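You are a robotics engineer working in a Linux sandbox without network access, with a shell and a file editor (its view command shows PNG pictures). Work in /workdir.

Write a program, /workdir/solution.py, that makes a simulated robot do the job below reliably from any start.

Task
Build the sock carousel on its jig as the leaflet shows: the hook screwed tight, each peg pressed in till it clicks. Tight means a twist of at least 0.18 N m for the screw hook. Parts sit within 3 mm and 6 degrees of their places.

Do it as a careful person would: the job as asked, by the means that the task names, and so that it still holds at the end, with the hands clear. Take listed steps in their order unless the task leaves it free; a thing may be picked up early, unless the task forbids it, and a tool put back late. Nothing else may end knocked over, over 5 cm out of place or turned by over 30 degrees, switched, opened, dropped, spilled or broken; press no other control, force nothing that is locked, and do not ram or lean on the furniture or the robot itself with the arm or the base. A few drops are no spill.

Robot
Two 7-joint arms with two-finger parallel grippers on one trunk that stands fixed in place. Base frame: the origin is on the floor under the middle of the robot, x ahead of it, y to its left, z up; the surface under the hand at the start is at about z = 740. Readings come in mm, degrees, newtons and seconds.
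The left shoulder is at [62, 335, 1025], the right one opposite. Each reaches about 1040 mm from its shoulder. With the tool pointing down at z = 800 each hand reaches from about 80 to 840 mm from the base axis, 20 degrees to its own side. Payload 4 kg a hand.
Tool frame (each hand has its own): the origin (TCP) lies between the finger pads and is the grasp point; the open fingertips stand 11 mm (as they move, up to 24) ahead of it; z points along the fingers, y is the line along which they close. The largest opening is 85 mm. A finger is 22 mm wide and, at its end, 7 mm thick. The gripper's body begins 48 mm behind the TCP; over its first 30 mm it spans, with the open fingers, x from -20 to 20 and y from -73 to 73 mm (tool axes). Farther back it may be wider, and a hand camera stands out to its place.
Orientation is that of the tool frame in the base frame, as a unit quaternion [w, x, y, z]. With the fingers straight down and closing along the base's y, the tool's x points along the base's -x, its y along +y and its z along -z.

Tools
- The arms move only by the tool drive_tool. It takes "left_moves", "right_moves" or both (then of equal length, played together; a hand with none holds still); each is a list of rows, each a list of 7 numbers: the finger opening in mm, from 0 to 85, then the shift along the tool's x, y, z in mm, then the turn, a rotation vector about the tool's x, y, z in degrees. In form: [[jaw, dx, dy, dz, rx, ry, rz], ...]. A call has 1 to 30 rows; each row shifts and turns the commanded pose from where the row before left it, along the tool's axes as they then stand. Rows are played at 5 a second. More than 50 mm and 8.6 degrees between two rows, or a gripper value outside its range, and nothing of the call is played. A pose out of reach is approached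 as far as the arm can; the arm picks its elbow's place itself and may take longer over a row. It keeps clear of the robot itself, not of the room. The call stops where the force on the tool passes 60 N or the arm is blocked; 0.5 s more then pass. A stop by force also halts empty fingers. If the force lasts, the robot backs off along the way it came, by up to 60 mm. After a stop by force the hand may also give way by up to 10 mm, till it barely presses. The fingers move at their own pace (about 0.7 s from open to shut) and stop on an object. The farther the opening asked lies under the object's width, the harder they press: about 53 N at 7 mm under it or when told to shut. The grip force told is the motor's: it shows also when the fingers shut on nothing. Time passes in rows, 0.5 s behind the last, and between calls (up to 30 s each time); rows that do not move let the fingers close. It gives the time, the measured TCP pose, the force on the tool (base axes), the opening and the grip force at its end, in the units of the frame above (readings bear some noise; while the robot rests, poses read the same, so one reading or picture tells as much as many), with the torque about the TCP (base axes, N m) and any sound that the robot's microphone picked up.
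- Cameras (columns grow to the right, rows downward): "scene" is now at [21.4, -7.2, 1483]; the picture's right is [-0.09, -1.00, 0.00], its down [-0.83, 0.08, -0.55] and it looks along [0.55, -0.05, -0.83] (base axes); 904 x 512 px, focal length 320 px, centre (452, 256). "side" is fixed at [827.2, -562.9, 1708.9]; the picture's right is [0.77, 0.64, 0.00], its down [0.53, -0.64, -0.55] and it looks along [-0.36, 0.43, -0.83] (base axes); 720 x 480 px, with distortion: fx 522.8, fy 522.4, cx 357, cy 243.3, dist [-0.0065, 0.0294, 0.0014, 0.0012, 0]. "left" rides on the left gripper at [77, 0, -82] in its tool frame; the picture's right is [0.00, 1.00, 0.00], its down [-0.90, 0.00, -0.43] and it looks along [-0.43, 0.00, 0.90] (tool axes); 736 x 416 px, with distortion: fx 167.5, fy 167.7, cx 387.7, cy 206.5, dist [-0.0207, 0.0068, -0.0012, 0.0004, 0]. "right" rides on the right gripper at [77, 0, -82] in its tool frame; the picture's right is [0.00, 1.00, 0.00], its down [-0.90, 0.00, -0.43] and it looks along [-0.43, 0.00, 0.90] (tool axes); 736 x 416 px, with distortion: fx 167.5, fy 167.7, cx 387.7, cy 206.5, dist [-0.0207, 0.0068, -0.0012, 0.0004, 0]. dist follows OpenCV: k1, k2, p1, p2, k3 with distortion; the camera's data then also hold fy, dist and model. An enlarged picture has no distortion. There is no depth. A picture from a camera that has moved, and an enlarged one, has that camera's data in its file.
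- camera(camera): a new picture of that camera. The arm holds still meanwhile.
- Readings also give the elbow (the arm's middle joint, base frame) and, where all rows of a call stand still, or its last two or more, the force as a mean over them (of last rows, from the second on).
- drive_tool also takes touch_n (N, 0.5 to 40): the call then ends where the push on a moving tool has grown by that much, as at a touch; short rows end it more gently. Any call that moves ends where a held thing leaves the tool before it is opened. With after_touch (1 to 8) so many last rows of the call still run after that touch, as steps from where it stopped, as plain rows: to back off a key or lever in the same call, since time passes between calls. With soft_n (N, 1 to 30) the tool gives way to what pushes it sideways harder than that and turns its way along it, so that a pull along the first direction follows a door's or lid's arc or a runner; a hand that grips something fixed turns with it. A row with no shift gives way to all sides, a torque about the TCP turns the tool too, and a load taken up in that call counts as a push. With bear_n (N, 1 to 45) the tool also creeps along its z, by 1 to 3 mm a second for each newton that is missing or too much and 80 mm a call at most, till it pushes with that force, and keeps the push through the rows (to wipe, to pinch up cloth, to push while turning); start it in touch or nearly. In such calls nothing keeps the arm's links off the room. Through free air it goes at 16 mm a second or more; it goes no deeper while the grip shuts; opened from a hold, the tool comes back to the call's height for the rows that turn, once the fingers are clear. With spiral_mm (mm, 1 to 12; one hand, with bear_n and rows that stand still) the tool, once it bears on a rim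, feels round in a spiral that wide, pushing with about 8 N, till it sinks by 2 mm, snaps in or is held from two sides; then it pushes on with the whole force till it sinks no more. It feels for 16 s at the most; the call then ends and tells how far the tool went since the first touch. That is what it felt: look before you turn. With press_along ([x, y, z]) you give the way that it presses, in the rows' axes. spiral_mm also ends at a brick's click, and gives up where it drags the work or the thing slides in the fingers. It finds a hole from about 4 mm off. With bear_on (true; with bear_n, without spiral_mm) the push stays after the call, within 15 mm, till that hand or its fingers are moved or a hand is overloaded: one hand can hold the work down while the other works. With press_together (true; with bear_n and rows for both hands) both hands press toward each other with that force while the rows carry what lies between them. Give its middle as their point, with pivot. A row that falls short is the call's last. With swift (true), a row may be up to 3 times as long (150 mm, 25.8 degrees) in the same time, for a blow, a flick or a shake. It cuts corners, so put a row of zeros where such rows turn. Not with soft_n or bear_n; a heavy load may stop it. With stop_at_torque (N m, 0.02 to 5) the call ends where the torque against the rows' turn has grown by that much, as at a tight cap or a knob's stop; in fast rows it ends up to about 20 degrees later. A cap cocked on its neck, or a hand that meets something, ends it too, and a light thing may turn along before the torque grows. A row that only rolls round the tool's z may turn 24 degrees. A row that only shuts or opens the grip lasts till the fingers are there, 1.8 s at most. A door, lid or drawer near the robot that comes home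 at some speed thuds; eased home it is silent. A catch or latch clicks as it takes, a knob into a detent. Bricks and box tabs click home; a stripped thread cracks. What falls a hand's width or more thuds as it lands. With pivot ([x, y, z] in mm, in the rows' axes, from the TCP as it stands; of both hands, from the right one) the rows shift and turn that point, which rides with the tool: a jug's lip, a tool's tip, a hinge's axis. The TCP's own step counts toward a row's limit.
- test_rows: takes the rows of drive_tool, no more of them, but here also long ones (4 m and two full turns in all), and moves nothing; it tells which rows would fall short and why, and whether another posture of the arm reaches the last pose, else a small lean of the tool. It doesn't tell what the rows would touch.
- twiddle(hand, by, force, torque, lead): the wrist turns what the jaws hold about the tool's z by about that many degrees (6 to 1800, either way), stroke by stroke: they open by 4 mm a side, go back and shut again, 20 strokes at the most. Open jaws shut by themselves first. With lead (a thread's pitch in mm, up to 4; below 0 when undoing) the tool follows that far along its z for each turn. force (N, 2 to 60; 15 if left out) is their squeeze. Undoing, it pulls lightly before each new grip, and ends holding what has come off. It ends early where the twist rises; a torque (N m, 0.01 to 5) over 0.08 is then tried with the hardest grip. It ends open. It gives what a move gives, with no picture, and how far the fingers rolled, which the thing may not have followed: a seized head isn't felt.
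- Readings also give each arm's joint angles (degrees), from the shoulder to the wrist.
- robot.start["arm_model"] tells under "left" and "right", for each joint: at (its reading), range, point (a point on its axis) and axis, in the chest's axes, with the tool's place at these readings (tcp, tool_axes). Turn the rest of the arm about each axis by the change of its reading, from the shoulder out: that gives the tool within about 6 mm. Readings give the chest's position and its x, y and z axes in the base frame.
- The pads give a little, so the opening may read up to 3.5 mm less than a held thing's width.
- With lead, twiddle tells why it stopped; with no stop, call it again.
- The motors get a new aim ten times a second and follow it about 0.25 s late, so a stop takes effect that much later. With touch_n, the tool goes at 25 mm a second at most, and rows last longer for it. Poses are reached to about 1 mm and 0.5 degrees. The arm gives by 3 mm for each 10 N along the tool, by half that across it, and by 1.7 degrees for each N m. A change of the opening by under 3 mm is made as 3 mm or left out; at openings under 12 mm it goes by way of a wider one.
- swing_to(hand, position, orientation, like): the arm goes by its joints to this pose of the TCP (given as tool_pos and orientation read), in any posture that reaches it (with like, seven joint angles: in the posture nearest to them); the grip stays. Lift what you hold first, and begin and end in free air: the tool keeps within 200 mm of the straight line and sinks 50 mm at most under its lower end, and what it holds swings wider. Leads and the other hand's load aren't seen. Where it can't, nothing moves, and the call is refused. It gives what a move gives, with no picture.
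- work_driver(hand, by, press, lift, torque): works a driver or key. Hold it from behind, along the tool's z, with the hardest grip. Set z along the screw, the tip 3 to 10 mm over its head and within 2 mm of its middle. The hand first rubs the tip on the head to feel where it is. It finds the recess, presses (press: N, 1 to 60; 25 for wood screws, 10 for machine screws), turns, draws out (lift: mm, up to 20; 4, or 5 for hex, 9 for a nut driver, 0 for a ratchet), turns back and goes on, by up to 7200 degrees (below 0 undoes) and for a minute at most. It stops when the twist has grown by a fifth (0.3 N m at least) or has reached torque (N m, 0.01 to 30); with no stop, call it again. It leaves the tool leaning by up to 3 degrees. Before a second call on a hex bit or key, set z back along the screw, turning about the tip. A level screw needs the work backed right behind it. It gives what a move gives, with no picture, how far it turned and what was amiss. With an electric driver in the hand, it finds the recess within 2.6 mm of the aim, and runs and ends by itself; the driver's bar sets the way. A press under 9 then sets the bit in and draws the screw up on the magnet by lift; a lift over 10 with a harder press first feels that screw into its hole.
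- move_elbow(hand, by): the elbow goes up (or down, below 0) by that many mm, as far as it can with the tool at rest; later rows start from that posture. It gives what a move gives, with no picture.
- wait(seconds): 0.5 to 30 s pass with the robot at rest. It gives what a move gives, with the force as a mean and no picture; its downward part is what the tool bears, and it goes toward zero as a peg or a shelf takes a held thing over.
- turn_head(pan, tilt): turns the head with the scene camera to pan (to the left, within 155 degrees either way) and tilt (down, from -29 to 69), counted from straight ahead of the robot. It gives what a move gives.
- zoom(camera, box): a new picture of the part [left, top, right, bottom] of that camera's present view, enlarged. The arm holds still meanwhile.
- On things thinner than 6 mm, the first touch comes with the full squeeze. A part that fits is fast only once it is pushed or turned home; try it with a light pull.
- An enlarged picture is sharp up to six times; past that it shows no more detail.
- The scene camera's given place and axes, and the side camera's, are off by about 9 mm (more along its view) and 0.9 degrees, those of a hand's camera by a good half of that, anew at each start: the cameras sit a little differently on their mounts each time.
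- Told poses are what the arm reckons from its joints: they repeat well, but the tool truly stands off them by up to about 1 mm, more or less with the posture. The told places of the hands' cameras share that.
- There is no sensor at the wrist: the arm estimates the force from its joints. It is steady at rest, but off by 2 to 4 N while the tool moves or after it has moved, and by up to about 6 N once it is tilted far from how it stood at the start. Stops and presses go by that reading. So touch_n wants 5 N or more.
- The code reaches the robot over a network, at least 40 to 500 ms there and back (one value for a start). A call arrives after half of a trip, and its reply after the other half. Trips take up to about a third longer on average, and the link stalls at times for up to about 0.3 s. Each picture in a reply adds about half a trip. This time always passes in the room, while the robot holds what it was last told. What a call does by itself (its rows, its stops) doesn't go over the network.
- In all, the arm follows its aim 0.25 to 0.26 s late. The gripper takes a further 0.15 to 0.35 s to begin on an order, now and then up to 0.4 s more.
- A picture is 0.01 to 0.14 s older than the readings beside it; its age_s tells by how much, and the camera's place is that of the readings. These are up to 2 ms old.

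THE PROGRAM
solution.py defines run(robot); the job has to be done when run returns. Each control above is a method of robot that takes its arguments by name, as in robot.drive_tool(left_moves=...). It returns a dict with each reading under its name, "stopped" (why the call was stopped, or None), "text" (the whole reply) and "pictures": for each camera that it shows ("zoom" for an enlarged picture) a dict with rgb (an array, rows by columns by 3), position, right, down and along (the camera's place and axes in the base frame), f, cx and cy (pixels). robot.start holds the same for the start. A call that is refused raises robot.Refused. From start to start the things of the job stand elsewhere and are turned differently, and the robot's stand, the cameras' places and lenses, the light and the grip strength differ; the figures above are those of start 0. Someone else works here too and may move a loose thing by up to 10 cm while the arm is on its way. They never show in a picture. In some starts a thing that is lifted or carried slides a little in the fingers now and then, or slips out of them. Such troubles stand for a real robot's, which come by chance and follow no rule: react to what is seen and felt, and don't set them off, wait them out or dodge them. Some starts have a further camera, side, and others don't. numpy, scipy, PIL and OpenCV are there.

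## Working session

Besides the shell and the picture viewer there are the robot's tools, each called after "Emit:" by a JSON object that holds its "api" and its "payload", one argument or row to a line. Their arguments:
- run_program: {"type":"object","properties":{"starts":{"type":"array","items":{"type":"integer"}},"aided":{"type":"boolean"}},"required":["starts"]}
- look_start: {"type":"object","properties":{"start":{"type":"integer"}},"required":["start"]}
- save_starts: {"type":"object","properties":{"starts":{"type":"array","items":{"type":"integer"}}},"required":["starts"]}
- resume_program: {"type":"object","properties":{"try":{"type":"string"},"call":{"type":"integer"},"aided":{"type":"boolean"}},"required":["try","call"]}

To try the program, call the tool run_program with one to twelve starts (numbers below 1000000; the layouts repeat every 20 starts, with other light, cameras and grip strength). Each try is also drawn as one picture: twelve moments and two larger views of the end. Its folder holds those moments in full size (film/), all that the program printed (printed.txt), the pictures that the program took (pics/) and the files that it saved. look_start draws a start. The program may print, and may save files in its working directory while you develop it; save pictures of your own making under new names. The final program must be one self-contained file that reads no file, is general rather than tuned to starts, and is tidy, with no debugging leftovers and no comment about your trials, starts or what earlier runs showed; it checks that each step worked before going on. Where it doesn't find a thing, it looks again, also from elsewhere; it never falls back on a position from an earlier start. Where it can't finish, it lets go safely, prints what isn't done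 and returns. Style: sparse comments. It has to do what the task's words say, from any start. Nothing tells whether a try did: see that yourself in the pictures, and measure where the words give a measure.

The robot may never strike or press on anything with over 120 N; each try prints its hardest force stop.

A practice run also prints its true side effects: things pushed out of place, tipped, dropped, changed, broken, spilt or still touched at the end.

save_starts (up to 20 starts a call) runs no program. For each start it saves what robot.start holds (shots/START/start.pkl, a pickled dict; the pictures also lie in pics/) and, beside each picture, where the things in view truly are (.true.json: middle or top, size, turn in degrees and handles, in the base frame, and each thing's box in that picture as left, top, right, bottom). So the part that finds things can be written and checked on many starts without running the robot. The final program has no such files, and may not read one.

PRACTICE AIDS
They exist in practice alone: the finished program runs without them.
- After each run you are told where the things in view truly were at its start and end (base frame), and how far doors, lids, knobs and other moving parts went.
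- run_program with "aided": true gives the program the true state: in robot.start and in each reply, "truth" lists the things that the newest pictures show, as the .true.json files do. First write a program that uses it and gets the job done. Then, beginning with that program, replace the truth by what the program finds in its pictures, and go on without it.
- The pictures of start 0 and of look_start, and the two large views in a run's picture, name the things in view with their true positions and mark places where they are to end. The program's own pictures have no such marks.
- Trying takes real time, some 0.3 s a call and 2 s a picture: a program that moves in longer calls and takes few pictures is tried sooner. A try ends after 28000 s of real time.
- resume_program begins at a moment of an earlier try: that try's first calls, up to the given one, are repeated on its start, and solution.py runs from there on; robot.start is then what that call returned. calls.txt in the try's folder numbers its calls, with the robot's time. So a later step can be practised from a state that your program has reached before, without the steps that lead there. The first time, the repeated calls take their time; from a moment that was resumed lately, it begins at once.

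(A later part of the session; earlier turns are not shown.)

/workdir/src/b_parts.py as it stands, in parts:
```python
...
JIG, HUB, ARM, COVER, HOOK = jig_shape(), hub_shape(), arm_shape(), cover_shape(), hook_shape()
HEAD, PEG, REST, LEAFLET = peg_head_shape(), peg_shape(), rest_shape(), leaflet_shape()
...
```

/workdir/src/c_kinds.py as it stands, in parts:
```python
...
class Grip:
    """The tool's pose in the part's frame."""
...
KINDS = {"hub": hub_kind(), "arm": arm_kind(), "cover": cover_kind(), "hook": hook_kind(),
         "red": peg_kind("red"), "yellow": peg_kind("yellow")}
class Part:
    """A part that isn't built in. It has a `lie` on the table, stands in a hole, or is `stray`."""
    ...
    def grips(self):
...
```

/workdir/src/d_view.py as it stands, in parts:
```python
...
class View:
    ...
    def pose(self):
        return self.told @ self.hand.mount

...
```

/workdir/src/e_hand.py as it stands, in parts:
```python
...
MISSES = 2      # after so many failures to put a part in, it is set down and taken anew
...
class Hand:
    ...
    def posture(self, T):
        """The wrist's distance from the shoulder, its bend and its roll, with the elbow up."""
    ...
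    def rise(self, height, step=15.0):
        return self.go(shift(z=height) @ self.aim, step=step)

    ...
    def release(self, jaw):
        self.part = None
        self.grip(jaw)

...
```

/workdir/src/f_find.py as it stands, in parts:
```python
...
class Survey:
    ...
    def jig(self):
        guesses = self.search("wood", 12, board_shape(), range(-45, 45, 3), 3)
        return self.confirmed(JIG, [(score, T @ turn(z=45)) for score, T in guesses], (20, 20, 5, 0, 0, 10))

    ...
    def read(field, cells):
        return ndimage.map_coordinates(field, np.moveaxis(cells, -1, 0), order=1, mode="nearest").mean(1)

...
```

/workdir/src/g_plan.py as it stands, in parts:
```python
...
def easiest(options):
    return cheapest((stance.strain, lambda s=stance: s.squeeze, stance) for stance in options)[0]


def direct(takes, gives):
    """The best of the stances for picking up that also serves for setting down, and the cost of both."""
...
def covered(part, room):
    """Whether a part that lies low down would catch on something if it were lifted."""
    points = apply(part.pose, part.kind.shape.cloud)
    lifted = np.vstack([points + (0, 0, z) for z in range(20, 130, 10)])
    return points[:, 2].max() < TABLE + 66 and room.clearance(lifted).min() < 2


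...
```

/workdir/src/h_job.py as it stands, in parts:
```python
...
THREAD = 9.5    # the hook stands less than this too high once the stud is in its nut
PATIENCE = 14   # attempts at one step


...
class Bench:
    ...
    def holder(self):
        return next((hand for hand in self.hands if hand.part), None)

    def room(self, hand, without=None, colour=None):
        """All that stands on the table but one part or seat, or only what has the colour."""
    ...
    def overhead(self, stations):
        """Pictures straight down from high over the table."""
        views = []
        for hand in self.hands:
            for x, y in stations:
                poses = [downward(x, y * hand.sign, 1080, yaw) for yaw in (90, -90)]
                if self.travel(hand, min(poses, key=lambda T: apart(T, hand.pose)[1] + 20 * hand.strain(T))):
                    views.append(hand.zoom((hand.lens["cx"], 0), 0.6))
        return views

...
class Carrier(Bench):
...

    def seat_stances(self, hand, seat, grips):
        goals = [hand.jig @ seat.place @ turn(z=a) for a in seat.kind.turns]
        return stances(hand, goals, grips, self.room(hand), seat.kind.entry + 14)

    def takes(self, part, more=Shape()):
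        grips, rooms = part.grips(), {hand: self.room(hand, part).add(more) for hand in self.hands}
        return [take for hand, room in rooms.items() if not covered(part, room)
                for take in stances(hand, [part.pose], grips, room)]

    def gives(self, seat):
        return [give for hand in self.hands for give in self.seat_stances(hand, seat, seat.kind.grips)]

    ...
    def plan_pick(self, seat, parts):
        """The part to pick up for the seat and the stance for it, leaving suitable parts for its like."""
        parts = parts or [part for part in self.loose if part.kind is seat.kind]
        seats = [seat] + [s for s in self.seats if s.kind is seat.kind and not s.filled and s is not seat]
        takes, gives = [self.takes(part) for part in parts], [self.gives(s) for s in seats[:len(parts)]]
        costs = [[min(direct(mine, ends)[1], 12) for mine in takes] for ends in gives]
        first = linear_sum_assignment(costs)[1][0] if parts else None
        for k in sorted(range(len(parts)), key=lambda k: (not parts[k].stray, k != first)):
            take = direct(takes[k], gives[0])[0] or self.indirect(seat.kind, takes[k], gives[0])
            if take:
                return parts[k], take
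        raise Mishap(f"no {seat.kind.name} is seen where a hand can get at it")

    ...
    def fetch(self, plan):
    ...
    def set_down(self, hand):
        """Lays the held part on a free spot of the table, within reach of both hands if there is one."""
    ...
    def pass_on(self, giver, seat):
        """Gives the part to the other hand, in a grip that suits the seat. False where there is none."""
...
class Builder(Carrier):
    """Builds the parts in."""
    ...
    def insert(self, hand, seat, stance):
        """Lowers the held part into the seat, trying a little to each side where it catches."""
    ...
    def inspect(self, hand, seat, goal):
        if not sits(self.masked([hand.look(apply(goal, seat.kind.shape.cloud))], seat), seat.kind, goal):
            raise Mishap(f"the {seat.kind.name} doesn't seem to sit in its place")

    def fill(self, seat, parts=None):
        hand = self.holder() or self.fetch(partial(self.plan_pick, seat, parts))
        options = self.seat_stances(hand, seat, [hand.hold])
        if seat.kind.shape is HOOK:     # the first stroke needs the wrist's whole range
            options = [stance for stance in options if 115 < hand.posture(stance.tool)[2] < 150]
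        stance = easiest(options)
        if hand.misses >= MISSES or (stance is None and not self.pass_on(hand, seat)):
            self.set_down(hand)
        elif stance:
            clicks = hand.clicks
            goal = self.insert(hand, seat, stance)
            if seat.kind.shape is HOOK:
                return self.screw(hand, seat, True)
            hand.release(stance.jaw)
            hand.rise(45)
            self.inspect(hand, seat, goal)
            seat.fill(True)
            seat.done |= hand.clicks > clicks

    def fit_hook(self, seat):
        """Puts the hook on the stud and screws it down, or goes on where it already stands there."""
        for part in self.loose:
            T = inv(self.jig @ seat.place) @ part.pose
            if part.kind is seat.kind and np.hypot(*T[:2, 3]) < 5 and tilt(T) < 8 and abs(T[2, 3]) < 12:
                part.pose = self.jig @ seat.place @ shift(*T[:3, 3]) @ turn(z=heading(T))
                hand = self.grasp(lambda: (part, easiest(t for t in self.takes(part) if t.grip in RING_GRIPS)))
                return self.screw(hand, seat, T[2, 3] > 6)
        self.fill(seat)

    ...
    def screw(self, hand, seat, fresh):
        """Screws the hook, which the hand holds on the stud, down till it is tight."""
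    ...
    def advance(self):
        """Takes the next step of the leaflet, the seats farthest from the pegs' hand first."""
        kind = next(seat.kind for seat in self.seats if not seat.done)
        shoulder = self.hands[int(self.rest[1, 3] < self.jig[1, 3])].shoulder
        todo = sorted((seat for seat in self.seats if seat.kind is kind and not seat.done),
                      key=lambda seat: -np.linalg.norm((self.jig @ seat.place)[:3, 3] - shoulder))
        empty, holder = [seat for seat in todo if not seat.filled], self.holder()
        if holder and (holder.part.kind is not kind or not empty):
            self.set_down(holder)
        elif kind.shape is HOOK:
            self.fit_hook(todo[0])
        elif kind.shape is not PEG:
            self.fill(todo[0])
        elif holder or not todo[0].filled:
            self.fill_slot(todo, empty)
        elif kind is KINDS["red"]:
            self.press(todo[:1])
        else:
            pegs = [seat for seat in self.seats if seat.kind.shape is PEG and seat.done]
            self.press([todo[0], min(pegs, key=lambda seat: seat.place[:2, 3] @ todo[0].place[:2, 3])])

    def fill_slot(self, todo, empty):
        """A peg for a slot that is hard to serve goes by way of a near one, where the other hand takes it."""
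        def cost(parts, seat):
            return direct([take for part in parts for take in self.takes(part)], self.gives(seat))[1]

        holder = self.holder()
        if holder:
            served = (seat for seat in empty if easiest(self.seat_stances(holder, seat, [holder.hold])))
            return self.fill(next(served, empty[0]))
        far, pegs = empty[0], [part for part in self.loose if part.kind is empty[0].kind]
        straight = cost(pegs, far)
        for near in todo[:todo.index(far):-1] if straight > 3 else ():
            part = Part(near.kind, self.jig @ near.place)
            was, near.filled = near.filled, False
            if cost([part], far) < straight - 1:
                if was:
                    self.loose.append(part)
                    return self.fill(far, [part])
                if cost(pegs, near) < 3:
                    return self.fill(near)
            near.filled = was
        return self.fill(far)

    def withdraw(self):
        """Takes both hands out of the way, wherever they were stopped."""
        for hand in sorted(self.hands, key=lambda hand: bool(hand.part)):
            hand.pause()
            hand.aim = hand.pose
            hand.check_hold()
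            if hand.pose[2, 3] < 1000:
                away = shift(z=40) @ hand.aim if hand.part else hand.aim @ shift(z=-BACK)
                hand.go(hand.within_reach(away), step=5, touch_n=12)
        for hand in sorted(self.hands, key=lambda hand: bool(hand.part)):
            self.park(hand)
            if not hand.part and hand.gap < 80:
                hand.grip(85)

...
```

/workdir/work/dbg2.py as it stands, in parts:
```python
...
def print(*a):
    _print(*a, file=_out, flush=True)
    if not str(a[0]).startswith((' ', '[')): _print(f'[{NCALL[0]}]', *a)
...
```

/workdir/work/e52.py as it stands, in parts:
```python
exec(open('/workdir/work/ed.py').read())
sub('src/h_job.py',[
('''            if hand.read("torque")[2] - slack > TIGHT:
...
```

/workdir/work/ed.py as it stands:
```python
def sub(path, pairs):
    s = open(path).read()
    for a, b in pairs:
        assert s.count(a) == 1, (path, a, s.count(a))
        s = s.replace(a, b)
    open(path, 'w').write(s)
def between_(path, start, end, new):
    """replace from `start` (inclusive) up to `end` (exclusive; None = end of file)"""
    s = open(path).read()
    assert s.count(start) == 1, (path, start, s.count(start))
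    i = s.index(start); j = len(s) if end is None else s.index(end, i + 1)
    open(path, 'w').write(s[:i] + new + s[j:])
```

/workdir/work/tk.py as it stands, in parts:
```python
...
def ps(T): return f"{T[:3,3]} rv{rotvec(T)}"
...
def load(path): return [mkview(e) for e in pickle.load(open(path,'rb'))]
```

```bash
cd /workdir && cat > work/rs.py <<'E'
import sys,time; sys.path.insert(0,'work')
from tk import *
class FR:
    def __init__(s,k): s.start=pickle.load(open(f'shots/{k}/start.pkl','rb'))
def mkpart(p): return p and Part(KINDS[p[0]],p[1],KINDS[p[0]].lies[p[2]] if p[2] is not None else None,p[3])
def restore(run,call,k=0):
    L=pickle.load(open(f'runs/{run}/log2.pkl','rb')); S=L['states'][call]
    job=Builder(FR(k)); job.jig,job.rest,job.leaflet=S['jig'],S['rest'],S['leaflet']
    for s,(f,d,p) in zip(job.seats,S['seats']): s.filled,s.done,s.place=f,d,p
    job.loose=[mkpart(p) for p in S['loose']]
    for h,e in zip(job.hands,S['hands']):
        h.mount,h.bias,h.jig,h.jaw=e['mount'],e['bias'],e['jig'],e['jaw']; h.part=mkpart(e['part'])
        if h.part: h.hold=Grip(*e['hold'])
    return job,L
E
cat > work/t60.py <<'E'
exec(open('work/rs.py').read())
job,L=restore('052_start18',346)
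print(ps(job.jig), ps(job.rest), ps(job.seats[6].place))
for i in range(7,15):
    seat=job.seats[i]; print(i,(job.jig@seat.place)[:3,3])
    for h in job.hands:
        st=job.seat_stances(h,seat,seat.kind.grips)
        print('  ',h.side,[(seat.kind.grips.index(s.grip),round(s.strain,1),round(s.squeeze,1),round(h.posture(s.tool)[0])) for s in st])
E
python work/t60.py
```

```text
[613.13 100.95 740.  ] rv[ 0.    0.   44.94] [ 615.56 -249.44  740.  ] rv[ 0.    0.   89.92] [  0.    0.  104.6] rv[  -0.     -0.   -171.18]
7 [677.04 164.74 834.4 ]
   left [(0, np.float64(0.2), np.float64(0.0), 654), (1, np.float64(1.2), np.float64(0.0), 680), (2, np.float64(0.2), inf, 630), (4, np.float64(0.7), inf, 610), (6, np.float64(1.6), inf, 593), (7, np.float64(0.0), np.float64(0.0), 654), (8, np.float64(0.2), np.float64(0.0), 630), (9, np.float64(0.9), np.float64(0.0), 680), (10, np.float64(0.7), inf, 610), (12, np.float64(1.6), inf, 593), (0, np.float64(0.0), np.float64(0.0), 654), (1, np.float64(0.2), np.float64(0.0), 630), (2, np.float64(0.9), np.float64(0.0), 680), (3, np.float64(0.7), inf, 610), (5, np.float64(1.6), inf, 593), (7, np.float64(0.2), np.float64(0.0), 654), (8, np.float64(1.2), np.float64(0.0), 680), (9, np.float64(0.2), inf, 630), (11, np.float64(0.7), inf, 610), (13, np.float64(1.6), inf, 593)]
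   right [(12, np.float64(1.6), inf, 662), (5, np.float64(1.6), inf, 662)]
8 [549.34 164.87 834.4 ]
   left [(0, np.float64(0.0), np.float64(0.0), 536), (1, np.float64(0.2), np.float64(0.0), 490), (2, np.float64(0.2), np.float64(1.2), 581), (3, np.float64(0.7), np.float64(0.0), 450), (4, np.float64(0.7), inf, 620), (5, np.float64(1.6), np.float64(0.0), 411), (6, np.float64(2.0), inf, 657), (7, np.float64(0.8), np.float64(0.0), 536), (8, np.float64(1.0), np.float64(0.0), 581), (9, np.float64(0.9), np.float64(0.0), 490), (10, np.float64(1.6), inf, 620), (11, np.float64(1.3), np.float64(0.0), 450), (12, np.float64(2.9), inf, 657), (13, np.float64(1.9), np.float64(0.0), 411), (0, np.float64(0.8), np.float64(0.0), 536), (1, np.float64(1.0), np.float64(0.0), 581), (2, np.float64(0.9), np.float64(0.0), 490), (3, np.float64(1.6), inf, 620), (4, np.float64(1.3), np.float64(0.0), 450), (5, np.float64(2.9), inf, 657), (6, np.float64(1.9), np.float64(0.0), 411), (7, np.float64(0.0), np.float64(0.0), 536), (8, np.float64(0.2), np.float64(0.0), 490), (9, np.float64(0.2), np.float64(1.2), 581), (10, np.float64(0.7), np.float64(0.0), 450), (11, np.float64(0.7), inf, 620), (12, np.float64(1.6), np.float64(0.0), 411), (13, np.float64(2.0), inf, 657)]
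   right []
9 [549.21  37.17 834.4 ]
   left [(0, np.float64(0.0), np.float64(0.0), 589), (1, np.float64(0.2), np.float64(0.0), 579), (2, np.float64(0.2), inf, 602), (3, np.float64(0.7), np.float64(0.0), 572), (4, np.float64(0.7), inf, 616), (5, np.float64(1.6), np.float64(0.0), 567), (6, np.float64(1.5), inf, 630), (7, np.float64(0.0), np.float64(0.0), 589), (8, np.float64(0.3), np.float64(0.0), 602), (9, np.float64(0.2), np.float64(0.0), 579), (10, np.float64(0.9), inf, 616), (11, np.float64(0.7), np.float64(0.0), 572), (12, np.float64(1.8), inf, 630), (13, np.float64(1.6), np.float64(0.0), 567), (0, np.float64(0.0), np.float64(0.0), 589), (1, np.float64(0.3), np.float64(0.0), 602), (2, np.float64(0.2), np.float64(0.0), 579), (3, np.float64(0.9), inf, 616), (4, np.float64(0.7), np.float64(0.0), 572), (5, np.float64(1.8), inf, 630), (6, np.float64(1.6), np.float64(0.0), 567), (7, np.float64(0.0), np.float64(0.0), 589), (8, np.float64(0.2), np.float64(0.0), 579), (9, np.float64(0.2), inf, 602), (10, np.float64(0.7), np.float64(0.0), 572), (11, np.float64(0.7), inf, 616), (12, np.float64(1.6), np.float64(0.0), 567), (13, np.float64(1.5), inf, 630)]
   right [(0, np.float64(0.0), np.float64(0.0), 629), (1, np.float64(0.2), np.float64(0.0), 579), (2, np.float64(0.9), inf, 679), (3, np.float64(0.7), np.float64(0.0), 533), (5, np.float64(1.6), np.float64(0.0), 487), (13, np.float64(2.5), np.float64(0.0), 487), (6, np.float64(2.5), np.float64(0.0), 487), (7, np.float64(0.0), np.float64(0.0), 629), (8, np.float64(0.2), np.float64(0.0), 579), (9, np.float64(0.9), inf, 679), (10, np.float64(0.7), np.float64(0.0), 533), (12, np.float64(1.6), np.float64(0.0), 487)]
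10 [676.92  37.04 834.4 ]
   left [(0, np.float64(2.6), np.float64(0.0), 698), (2, np.float64(1.0), np.float64(1.2), 650), (4, np.float64(1.5), inf, 606), (6, np.float64(2.2), inf, 564), (7, np.float64(1.7), np.float64(0.0), 698), (8, np.float64(0.2), np.float64(0.0), 650), (10, np.float64(0.7), inf, 606), (12, np.float64(1.6), inf, 564), (0, np.float64(1.7), np.float64(0.0), 698), (1, np.float64(0.2), np.float64(0.0), 650), (3, np.float64(0.7), inf, 606), (5, np.float64(1.6), inf, 564), (7, np.float64(2.6), np.float64(0.0), 698), (9, np.float64(1.0), np.float64(1.2), 650), (11, np.float64(1.5), inf, 606), (13, np.float64(2.2), inf, 564)]
   right []
11 [713.78 201.4  834.4 ]
   left [(0, np.float64(0.9), np.float64(0.0), 680), (2, np.float64(0.3), np.float64(0.1), 653), (4, np.float64(0.7), inf, 631), (6, np.float64(1.6), inf, 610), (7, np.float64(0.7), np.float64(0.0), 680), (8, np.float64(0.2), np.float64(0.0), 653), (10, np.float64(0.7), np.float64(0.0), 631), (12, np.float64(1.6), np.float64(0.0), 610), (0, np.float64(0.7), np.float64(0.0), 680), (1, np.float64(0.2), np.float64(0.0), 653), (3, np.float64(0.7), np.float64(0.0), 631), (5, np.float64(1.6), np.float64(0.0), 610), (7, np.float64(0.9), np.float64(0.0), 680), (9, np.float64(0.3), np.float64(0.1), 653), (11, np.float64(0.7), inf, 631), (13, np.float64(1.6), inf, 610)]
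   right []
12 [512.68 201.6  834.4 ]
   left [(0, np.float64(0.0), np.float64(0.0), 491), (1, np.float64(0.2), np.float64(0.0), 448), (2, np.float64(0.2), np.float64(0.0), 535), (3, np.float64(0.7), np.float64(0.0), 409), (4, np.float64(0.7), np.float64(1.5), 573), (5, np.float64(1.6), np.float64(0.0), 371), (6, np.float64(1.6), inf, 609), (7, np.float64(0.7), np.float64(0.0), 491), (8, np.float64(1.0), np.float64(0.0), 535), (9, np.float64(0.8), np.float64(0.0), 448), (10, np.float64(1.6), np.float64(0.0), 573), (11, np.float64(1.2), np.float64(0.0), 409), (12, np.float64(2.4), np.float64(0.0), 609), (13, np.float64(1.8), np.float64(0.0), 371), (0, np.float64(0.7), np.float64(0.0), 491), (1, np.float64(1.0), np.float64(0.0), 535), (2, np.float64(0.8), np.float64(0.0), 448), (3, np.float64(1.6), np.float64(0.0), 573), (4, np.float64(1.2), np.float64(0.0), 409), (5, np.float64(2.4), np.float64(0.0), 609), (6, np.float64(1.8), np.float64(0.0), 371), (7, np.float64(0.0), np.float64(0.0), 491), (8, np.float64(0.2), np.float64(0.0), 448), (9, np.float64(0.2), np.float64(0.0), 535), (10, np.float64(0.7), np.float64(0.0), 409), (11, np.float64(0.7), np.float64(1.5), 573), (12, np.float64(1.6), np.float64(0.0), 371), (13, np.float64(1.6), inf, 609)]
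   right []
13 [512.48   0.5  834.4 ]
   left [(0, np.float64(0.0), np.float64(0.0), 579), (1, np.float64(0.2), np.float64(0.0), 574), (2, np.float64(0.2), np.float64(0.0), 588), (3, np.float64(0.7), np.float64(0.0), 571), (4, np.float64(0.7), inf, 598), (5, np.float64(1.6), np.float64(0.0), 570), (6, np.float64(1.5), inf, 610), (7, np.float64(0.0), np.float64(0.0), 579), (8, np.float64(0.2), np.float64(0.0), 588), (9, np.float64(0.2), np.float64(0.0), 574), (10, np.float64(0.8), np.float64(0.0), 598), (11, np.float64(0.7), np.float64(0.0), 571), (12, np.float64(1.8), np.float64(0.0), 610), (13, np.float64(1.6), np.float64(0.0), 570), (0, np.float64(0.0), np.float64(0.0), 579), (1, np.float64(0.2), np.float64(0.0), 588), (2, np.float64(0.2), np.float64(0.0), 574), (3, np.float64(0.8), np.float64(0.0), 598), (4, np.float64(0.7), np.float64(0.0), 571), (5, np.float64(1.8), np.float64(0.0), 610), (6, np.float64(1.6), np.float64(0.0), 570), (7, np.float64(0.0), np.float64(0.0), 579), (8, np.float64(0.2), np.float64(0.0), 574), (9, np.float64(0.2), np.float64(0.0), 588), (10, np.float64(0.7), np.float64(0.0), 571), (11, np.float64(0.7), inf, 598), (12, np.float64(1.6), np.float64(0.0), 570), (13, np.float64(1.5), inf, 610)]
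   right [(0, np.float64(0.0), np.float64(0.0), 579), (1, np.float64(0.2), np.float64(0.0), 529), (2, np.float64(0.2), np.float64(0.0), 629), (3, np.float64(0.7), np.float64(0.0), 483), (4, np.float64(1.4), inf, 671), (5, np.float64(1.6), np.float64(0.0), 438), (11, np.float64(1.7), np.float64(0.0), 483), (13, np.float64(2.5), np.float64(0.0), 438), (4, np.float64(1.7), np.float64(0.0), 483), (6, np.float64(2.5), np.float64(0.0), 438), (7, np.float64(0.0), np.float64(0.0), 579), (8, np.float64(0.2), np.float64(0.0), 529), (9, np.float64(0.2), np.float64(0.0), 629), (10, np.float64(0.7), np.float64(0.0), 483), (11, np.float64(1.4), inf, 671), (12, np.float64(1.6), np.float64(0.0), 438)]
14 [713.58   0.3  834.4 ]
   left [(2, np.float64(2.6), np.float64(0.0), 697), (4, np.float64(1.5), np.float64(1.5), 654), (6, np.float64(2.2), inf, 611), (8, np.float64(1.8), np.float64(0.0), 697), (10, np.float64(0.7), np.float64(0.0), 654), (12, np.float64(1.6), np.float64(0.0), 611), (1, np.float64(1.8), np.float64(0.0), 697), (3, np.float64(0.7), np.float64(0.0), 654), (5, np.float64(1.6), np.float64(0.0), 611), (9, np.float64(2.6), np.float64(0.0), 697), (11, np.float64(1.5), np.float64(1.5), 654), (13, np.float64(2.2), inf, 611)]
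   right []
```

View /workdir/runs/052_start18/film.png

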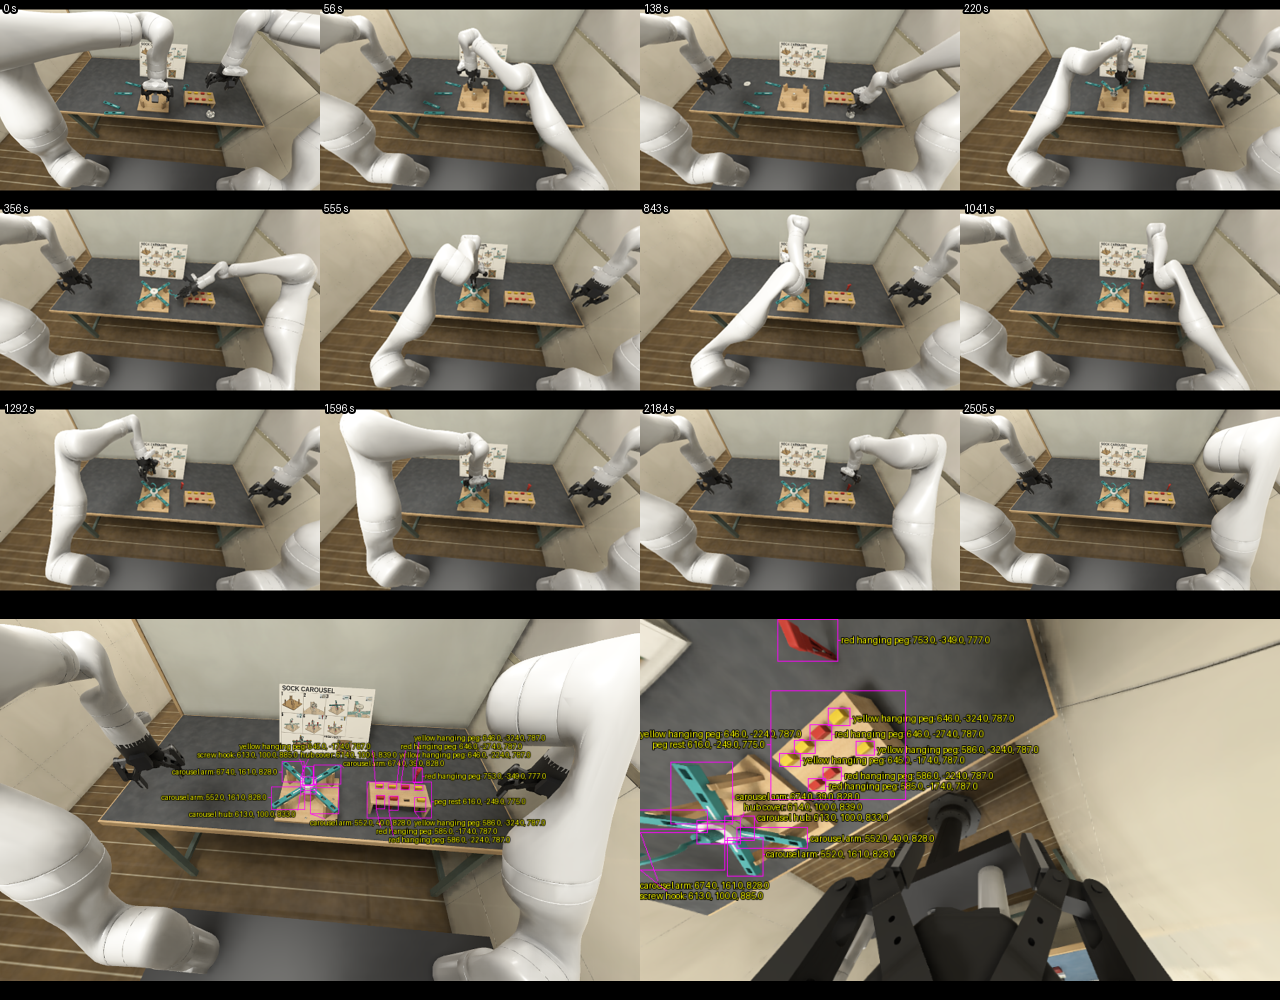

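```bash
cd /workdir && cat > work/t60.py <<'E'
exec(open('work/rs.py').read())
np.set_printoptions(legacy='1.25')
for run,call in (('052_start18',346),('052_start298',None)):
    if call is None:
        L=pickle.load(open(f'runs/{run}/log2.pkl','rb'))
        call=next(c for c,S in L['states'].items() if S['seats'][6][1])
    job,L=restore(run,call)
    print(run,call,ps(job.jig), ps(job.rest), ps(job.seats[6].place))
    def cost(parts, seat):
        return direct([take for part in parts for take in job.takes(part)], job.gives(seat))[1]
    pegs=[p for p in job.loose if p.kind is KINDS['red']]
    for far in job.seats[7:11]:
        print('far',job.seats.index(far),'straight',cost(pegs,far))
        for near in job.seats[7:11]:
            if near is far: continue
            part=Part(near.kind,job.jig@near.place)
            print('    near',job.seats.index(near),cost([part],far),cost(pegs,near), [(t.hand.side[0],round(t.strain,1),round(t.squeeze,1)) for t in job.takes(part)][:3], [covered(part,job.room(h,part)) for h in job.hands])
E
python work/t60.py
```

```text
052_start18 346 [613.13 100.95 740.  ] rv[ 0.    0.   44.94] [ 615.56 -249.44  740.  ] rv[ 0.    0.   89.92] [  0.    0.  104.6] rv[  -0.     -0.   -171.18]
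far 7 straight 2.1174850741798013
    near 8 0.01664843140453311 1.68392956559922 [('l', 0.0, 0.0), ('l', 0.2, 0.0), ('l', 0.2, 1.1)] [False, False]
    near 9 0.01664843140453311 3.7842177549909265e-05 [('l', 0.0, 0.0), ('l', 0.2, 0.0), ('l', 0.2, 2.0)] [False, False]
    near 10 0.41061528321411866 2.1148565527519168 [('l', 2.3, 0.0), ('l', 1.0, 1.1), ('l', 1.4, inf)] [False, False]
far 8 straight 1.68392956559922
    near 7 0.0005029760297867998 2.1174850741798013 [('l', 0.2, 0.0), ('l', 1.0, 0.0), ('l', 0.2, inf)] [False, False]
    near 9 4.867758843031022e-05 3.7842177549909265e-05 [('l', 0.0, 0.0), ('l', 0.2, 0.0), ('l', 0.2, 2.0)] [False, False]
    near 10 0.4079536666183613 2.1148565527519168 [('l', 2.3, 0.0), ('l', 1.0, 1.1), ('l', 1.4, inf)] [False, False]
far 9 straight 3.7842177549909265e-05
    near 7 0.0005029760297867998 2.1174850741798013 [('l', 0.2, 0.0), ('l', 1.0, 0.0), ('l', 0.2, inf)] [False, False]
    near 8 4.867758843031022e-05 1.68392956559922 [('l', 0.0, 0.0), ('l', 0.2, 0.0), ('l', 0.2, 1.1)] [False, False]
    near 10 0.41061528321411866 2.1148565527519168 [('l', 2.3, 0.0), ('l', 1.0, 1.1), ('l', 1.4, inf)] [False, False]
far 10 straight 2.1148565527519168
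    near 7 0.4079867617862345 2.1174850741798013 [('l', 0.2, 0.0), ('l', 1.0, 0.0), ('l', 0.2, inf)] [False, False]
    near 8 0.4079867617862345 1.68392956559922 [('l', 0.0, 0.0), ('l', 0.2, 0.0), ('l', 0.2, 1.1)] [False, False]
    near 9 0.4079867617862345 3.7842177549909265e-05 [('l', 0.0, 0.0), ('l', 0.2, 0.0), ('l', 0.2, 2.0)] [False, False]
052_start298 328 [613.12  99.45 740.  ] rv[ 0.    0.   44.93] [ 614.32 -248.71  740.  ] rv[ 0.    0.   90.05] [  0.    0.  104.6] rv[  -0.     -0.   -171.22]
far 7 straight 2.00320814496866
    near 8 0.021230958105204218 1.6454398932716479 [('l', 0.0, 0.0), ('l', 0.2, 0.0), ('l', 0.2, 1.0)] [False, False]
    near 9 0.021230958105204218 9.064242363077299e-06 [('l', 0.0, 0.0), ('l', 0.2, 0.0), ('l', 0.2, inf)] [False, False]
    near 10 0.4035289032785969 2.0095481595953824 [('l', 2.3, 0.0), ('l', 1.0, 1.0), ('l', 1.4, inf)] [False, False]
far 8 straight 1.6454398932716479
    near 7 0.0010396879068492284 2.00320814496866 [('l', 0.2, 0.0), ('l', 1.0, 0.0), ('l', 0.2, inf)] [False, False]
    near 9 2.4466582684864503e-05 9.064242363077299e-06 [('l', 0.0, 0.0), ('l', 0.2, 0.0), ('l', 0.2, inf)] [False, False]
    near 10 0.4092175044384167 2.0095481595953824 [('l', 2.3, 0.0), ('l', 1.0, 1.0), ('l', 1.4, inf)] [False, False]
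far 9 straight 9.064242363077299e-06
    near 7 0.0010396879068492284 2.00320814496866 [('l', 0.2, 0.0), ('l', 1.0, 0.0), ('l', 0.2, inf)] [False, False]
    near 8 2.4466582684864503e-05 1.6454398932716479 [('l', 0.0, 0.0), ('l', 0.2, 0.0), ('l', 0.2, 1.0)] [False, False]
    near 10 0.4035289032785969 2.0095481595953824 [('l', 2.3, 0.0), ('l', 1.0, 1.0), ('l', 1.4, inf)] [False, False]
far 10 straight 2.0095481595953824
    near 7 0.4098689179053191 2.00320814496866 [('l', 0.2, 0.0), ('l', 1.0, 0.0), ('l', 0.2, inf)] [False, False]
    near 8 0.4098689179053191 1.6454398932716479 [('l', 0.0, 0.0), ('l', 0.2, 0.0), ('l', 0.2, 1.0)] [False, False]
    near 9 0.4098689179053191 9.064242363077299e-06 [('l', 0.0, 0.0), ('l', 0.2, 0.0), ('l', 0.2, inf)] [False, False]
```

```bash
cd /workdir && cat > work/t60.py <<'E'
exec(open('work/rs.py').read())
np.set_printoptions(legacy='1.25',precision=2)
for run,call in (('052_start18',346),('052_start298',328)):
    job,L=restore(run,call)
    for col,seats in (('red',job.seats[7:11]),('yellow',job.seats[11:15])):
        pegs=[p for p in job.loose if p.kind is KINDS[col]]
        print(run,col)
        for p in pegs:
            print(p.pose[:3,3], np.array([direct(job.takes(p), job.gives(s))[1] for s in seats]))
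E
python work/t60.py
```

```text
052_start18 red
[ 645.52 -274.48  810.  ] [inf inf  0. inf]
[ 585.52 -274.4   810.  ] [ inf 4.94 0.    inf]
[ 585.59 -224.4   810.  ] [ inf 3.21 0.    inf]
[ 585.66 -174.4   810.  ] [2.12 1.68 0.   2.11]
052_start18 yellow
[ 645.46 -324.48  810.  ] [inf inf  0. inf]
[ 585.46 -324.4   810.  ] [inf inf  0. inf]
[ 645.59 -224.48  810.  ] [inf inf  0. inf]
[ 645.66 -174.48  810.  ] [4.19 4.18 0.   4.18]
052_start298 red
[ 644.34 -273.68  810.  ] [inf inf  0. inf]
[ 584.34 -273.73  810.  ] [ inf 4.84 0.    inf]
[ 584.29 -223.73  810.  ] [inf 3.1 0.  inf]
[ 584.25 -173.73  810.  ] [2.   1.65 0.   2.01]
052_start298 yellow
[ 644.38 -323.68  810.  ] [inf inf  0. inf]
[ 584.38 -323.73  810.  ] [inf inf  0. inf]
[ 644.29 -223.68  810.  ] [inf inf  0. inf]
[ 644.25 -173.68  810.  ] [4.07 4.08 0.   4.08]
```

```bash
cd /workdir && cat work/ed.py && python - <<'E'
import sys; sys.path.insert(0,'work')
from ed import *
p='src/h_job.py'
sub(p,[
('''        seats = [seat] + [s for s in self.seats if s.kind is seat.kind and not s.filled and s is not seat]
        takes, gives = [self.takes(part) for part in parts], [self.gives(s) for s in seats[:len(parts)]]
''','''        takes, gives = [self.takes(part) for part in parts], [self.gives(s) for s in self.like(seat)[:len(parts)]]
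'''),
('''    def seat_stances(self, hand, seat, grips):
''','''    def like(self, seat):
        """The seat, and the other empty ones of its kind."""
        return [seat] + [s for s in self.seats if s.kind is seat.kind and not s.filled and s is not seat]

    def seat_stances(self, hand, seat, grips):
'''),
])
between_(p,'    def fill(self, seat, parts=None):','    def fit_hook(self, seat):','''    def fill(self, seat, parts=None):
        """Brings a part to the seat, or else to one like it, passing it on where that helps."""
        hand = self.holder() or self.fetch(partial(self.plan_pick, seat, parts))
        for seat in self.like(seat) if hand.misses < MISSES else ():
            options = self.seat_stances(hand, seat, [hand.hold])
            if seat.kind.shape is HOOK:     # the first stroke needs the wrist's whole range
                options = [stance for stance in options if 115 < hand.posture(stance.tool)[2] < 150]
            if stance := easiest(options):
                return self.put(hand, seat, stance)
            if self.pass_on(hand, seat):
                return
        self.set_down(hand)

    def put(self, hand, seat, stance):
        clicks = hand.clicks
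        goal = self.insert(hand, seat, stance)
        if seat.kind.shape is HOOK:
            return self.screw(hand, seat, True)
        hand.release(stance.jaw)
        hand.rise(45)
        self.inspect(hand, seat, goal)
        seat.fill(True)
        seat.done |= hand.clicks > clicks

''')
sub(p,[
('''        elif kind.shape is not PEG:
            self.fill(todo[0])
        elif holder or not todo[0].filled:
            self.fill_slot(todo, empty)
''','''        elif holder or kind.shape is not PEG:
            self.fill(empty[0])
        elif not todo[0].filled:
            self.fill_slot(*todo)
'''),
])
between_(p,'    def fill_slot(self, todo, empty):','    def withdraw(self):','''    def fill_slot(self, far, *nearer):
        """A peg for a slot that is hard to serve goes by way of a near one, where the other hand takes it."""
        def suited(parts, seat):
            gives = self.gives(seat)
            costs = [direct(self.takes(part), gives)[1] for part in parts]
            least = min(costs, default=np.inf)
            return least, [part for part, cost in zip(parts, costs) if cost <= max(least, EASY)]

        pegs = [part for part in self.loose if part.kind is far.kind]
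        pegs = [part for part in pegs if part.stray] or pegs
        straight, best = suited(pegs, far)
        for near in nearer[::-1] if straight > EASY else ():
            part = Part(near.kind, self.jig @ near.place)
            was, near.filled = near.filled, False
            if suited([part], far)[0] < straight - 1:
                if was:
                    self.loose.append(part)
                    return self.fill(far, [part])
                cost, parts = suited(pegs, near)
                if cost < EASY:
                    return self.fill(near, parts)
            near.filled = was
        return self.fill(far, best)

''')
sub(p,[('''PATIENCE = 14   # attempts at one step
''','''EASY = 3.0      # a way for a peg that costs more than this is better split between the hands
PATIENCE = 14   # attempts at one step
''')])
E
sed -n '/def advance/,/def withdraw/p' src/h_job.py; cat work/mk.sh
```

```text
def sub(path, pairs):
    s = open(path).read()
    for a, b in pairs:
        assert s.count(a) == 1, (path, a, s.count(a))
        s = s.replace(a, b)
    open(path, 'w').write(s)
def between_(path, start, end, new):
    """replace from `start` (inclusive) up to `end` (exclusive; None = end of file)"""
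    s = open(path).read()
    assert s.count(start) == 1, (path, start, s.count(start))
    i = s.index(start); j = len(s) if end is None else s.index(end, i + 1)
    open(path, 'w').write(s[:i] + new + s[j:])
    def advance(self):
        """Takes the next step of the leaflet, the seats farthest from the pegs' hand first."""
        kind = next(seat.kind for seat in self.seats if not seat.done)
        shoulder = self.hands[int(self.rest[1, 3] < self.jig[1, 3])].shoulder
        todo = sorted((seat for seat in self.seats if seat.kind is kind and not seat.done),
                      key=lambda seat: -np.linalg.norm((self.jig @ seat.place)[:3, 3] - shoulder))
        empty, holder = [seat for seat in todo if not seat.filled], self.holder()
        if holder and (holder.part.kind is not kind or not empty):
            self.set_down(holder)
        elif kind.shape is HOOK:
            self.fit_hook(todo[0])
        elif holder or kind.shape is not PEG:
            self.fill(empty[0])
        elif not todo[0].filled:
            self.fill_slot(*todo)
        elif kind is KINDS["red"]:
            self.press(todo[:1])
        else:
            pegs = [seat for seat in self.seats if seat.kind.shape is PEG and seat.done]
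            self.press([todo[0], min(pegs, key=lambda seat: seat.place[:2, 3] @ todo[0].place[:2, 3])])

    def fill_slot(self, far, *nearer):
        """A peg for a slot that is hard to serve goes by way of a near one, where the other hand takes it."""
        def suited(parts, seat):
            gives = self.gives(seat)
            costs = [direct(self.takes(part), gives)[1] for part in parts]
            least = min(costs, default=np.inf)
            return least, [part for part, cost in zip(parts, costs) if cost <= max(least, EASY)]

        pegs = [part for part in self.loose if part.kind is far.kind]
        pegs = [part for part in pegs if part.stray] or pegs
        straight, best = suited(pegs, far)
        for near in nearer[::-1] if straight > EASY else ():
            part = Part(near.kind, self.jig @ near.place)
            was, near.filled = near.filled, False
            if suited([part], far)[0] < straight - 1:
                if was:
                    self.loose.append(part)
                    return self.fill(far, [part])
                cost, parts = suited(pegs, near)
                if cost < EASY:
                    return self.fill(near, parts)
            near.filled = was
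        return self.fill(far, best)

    def withdraw(self):
#!/bin/bash
cd /workdir; cat src/[a-y]_*.py "$@" > solution.py; python -c "compile(open('solution.py').read(),'s','exec')"; wc -l solution.py
```

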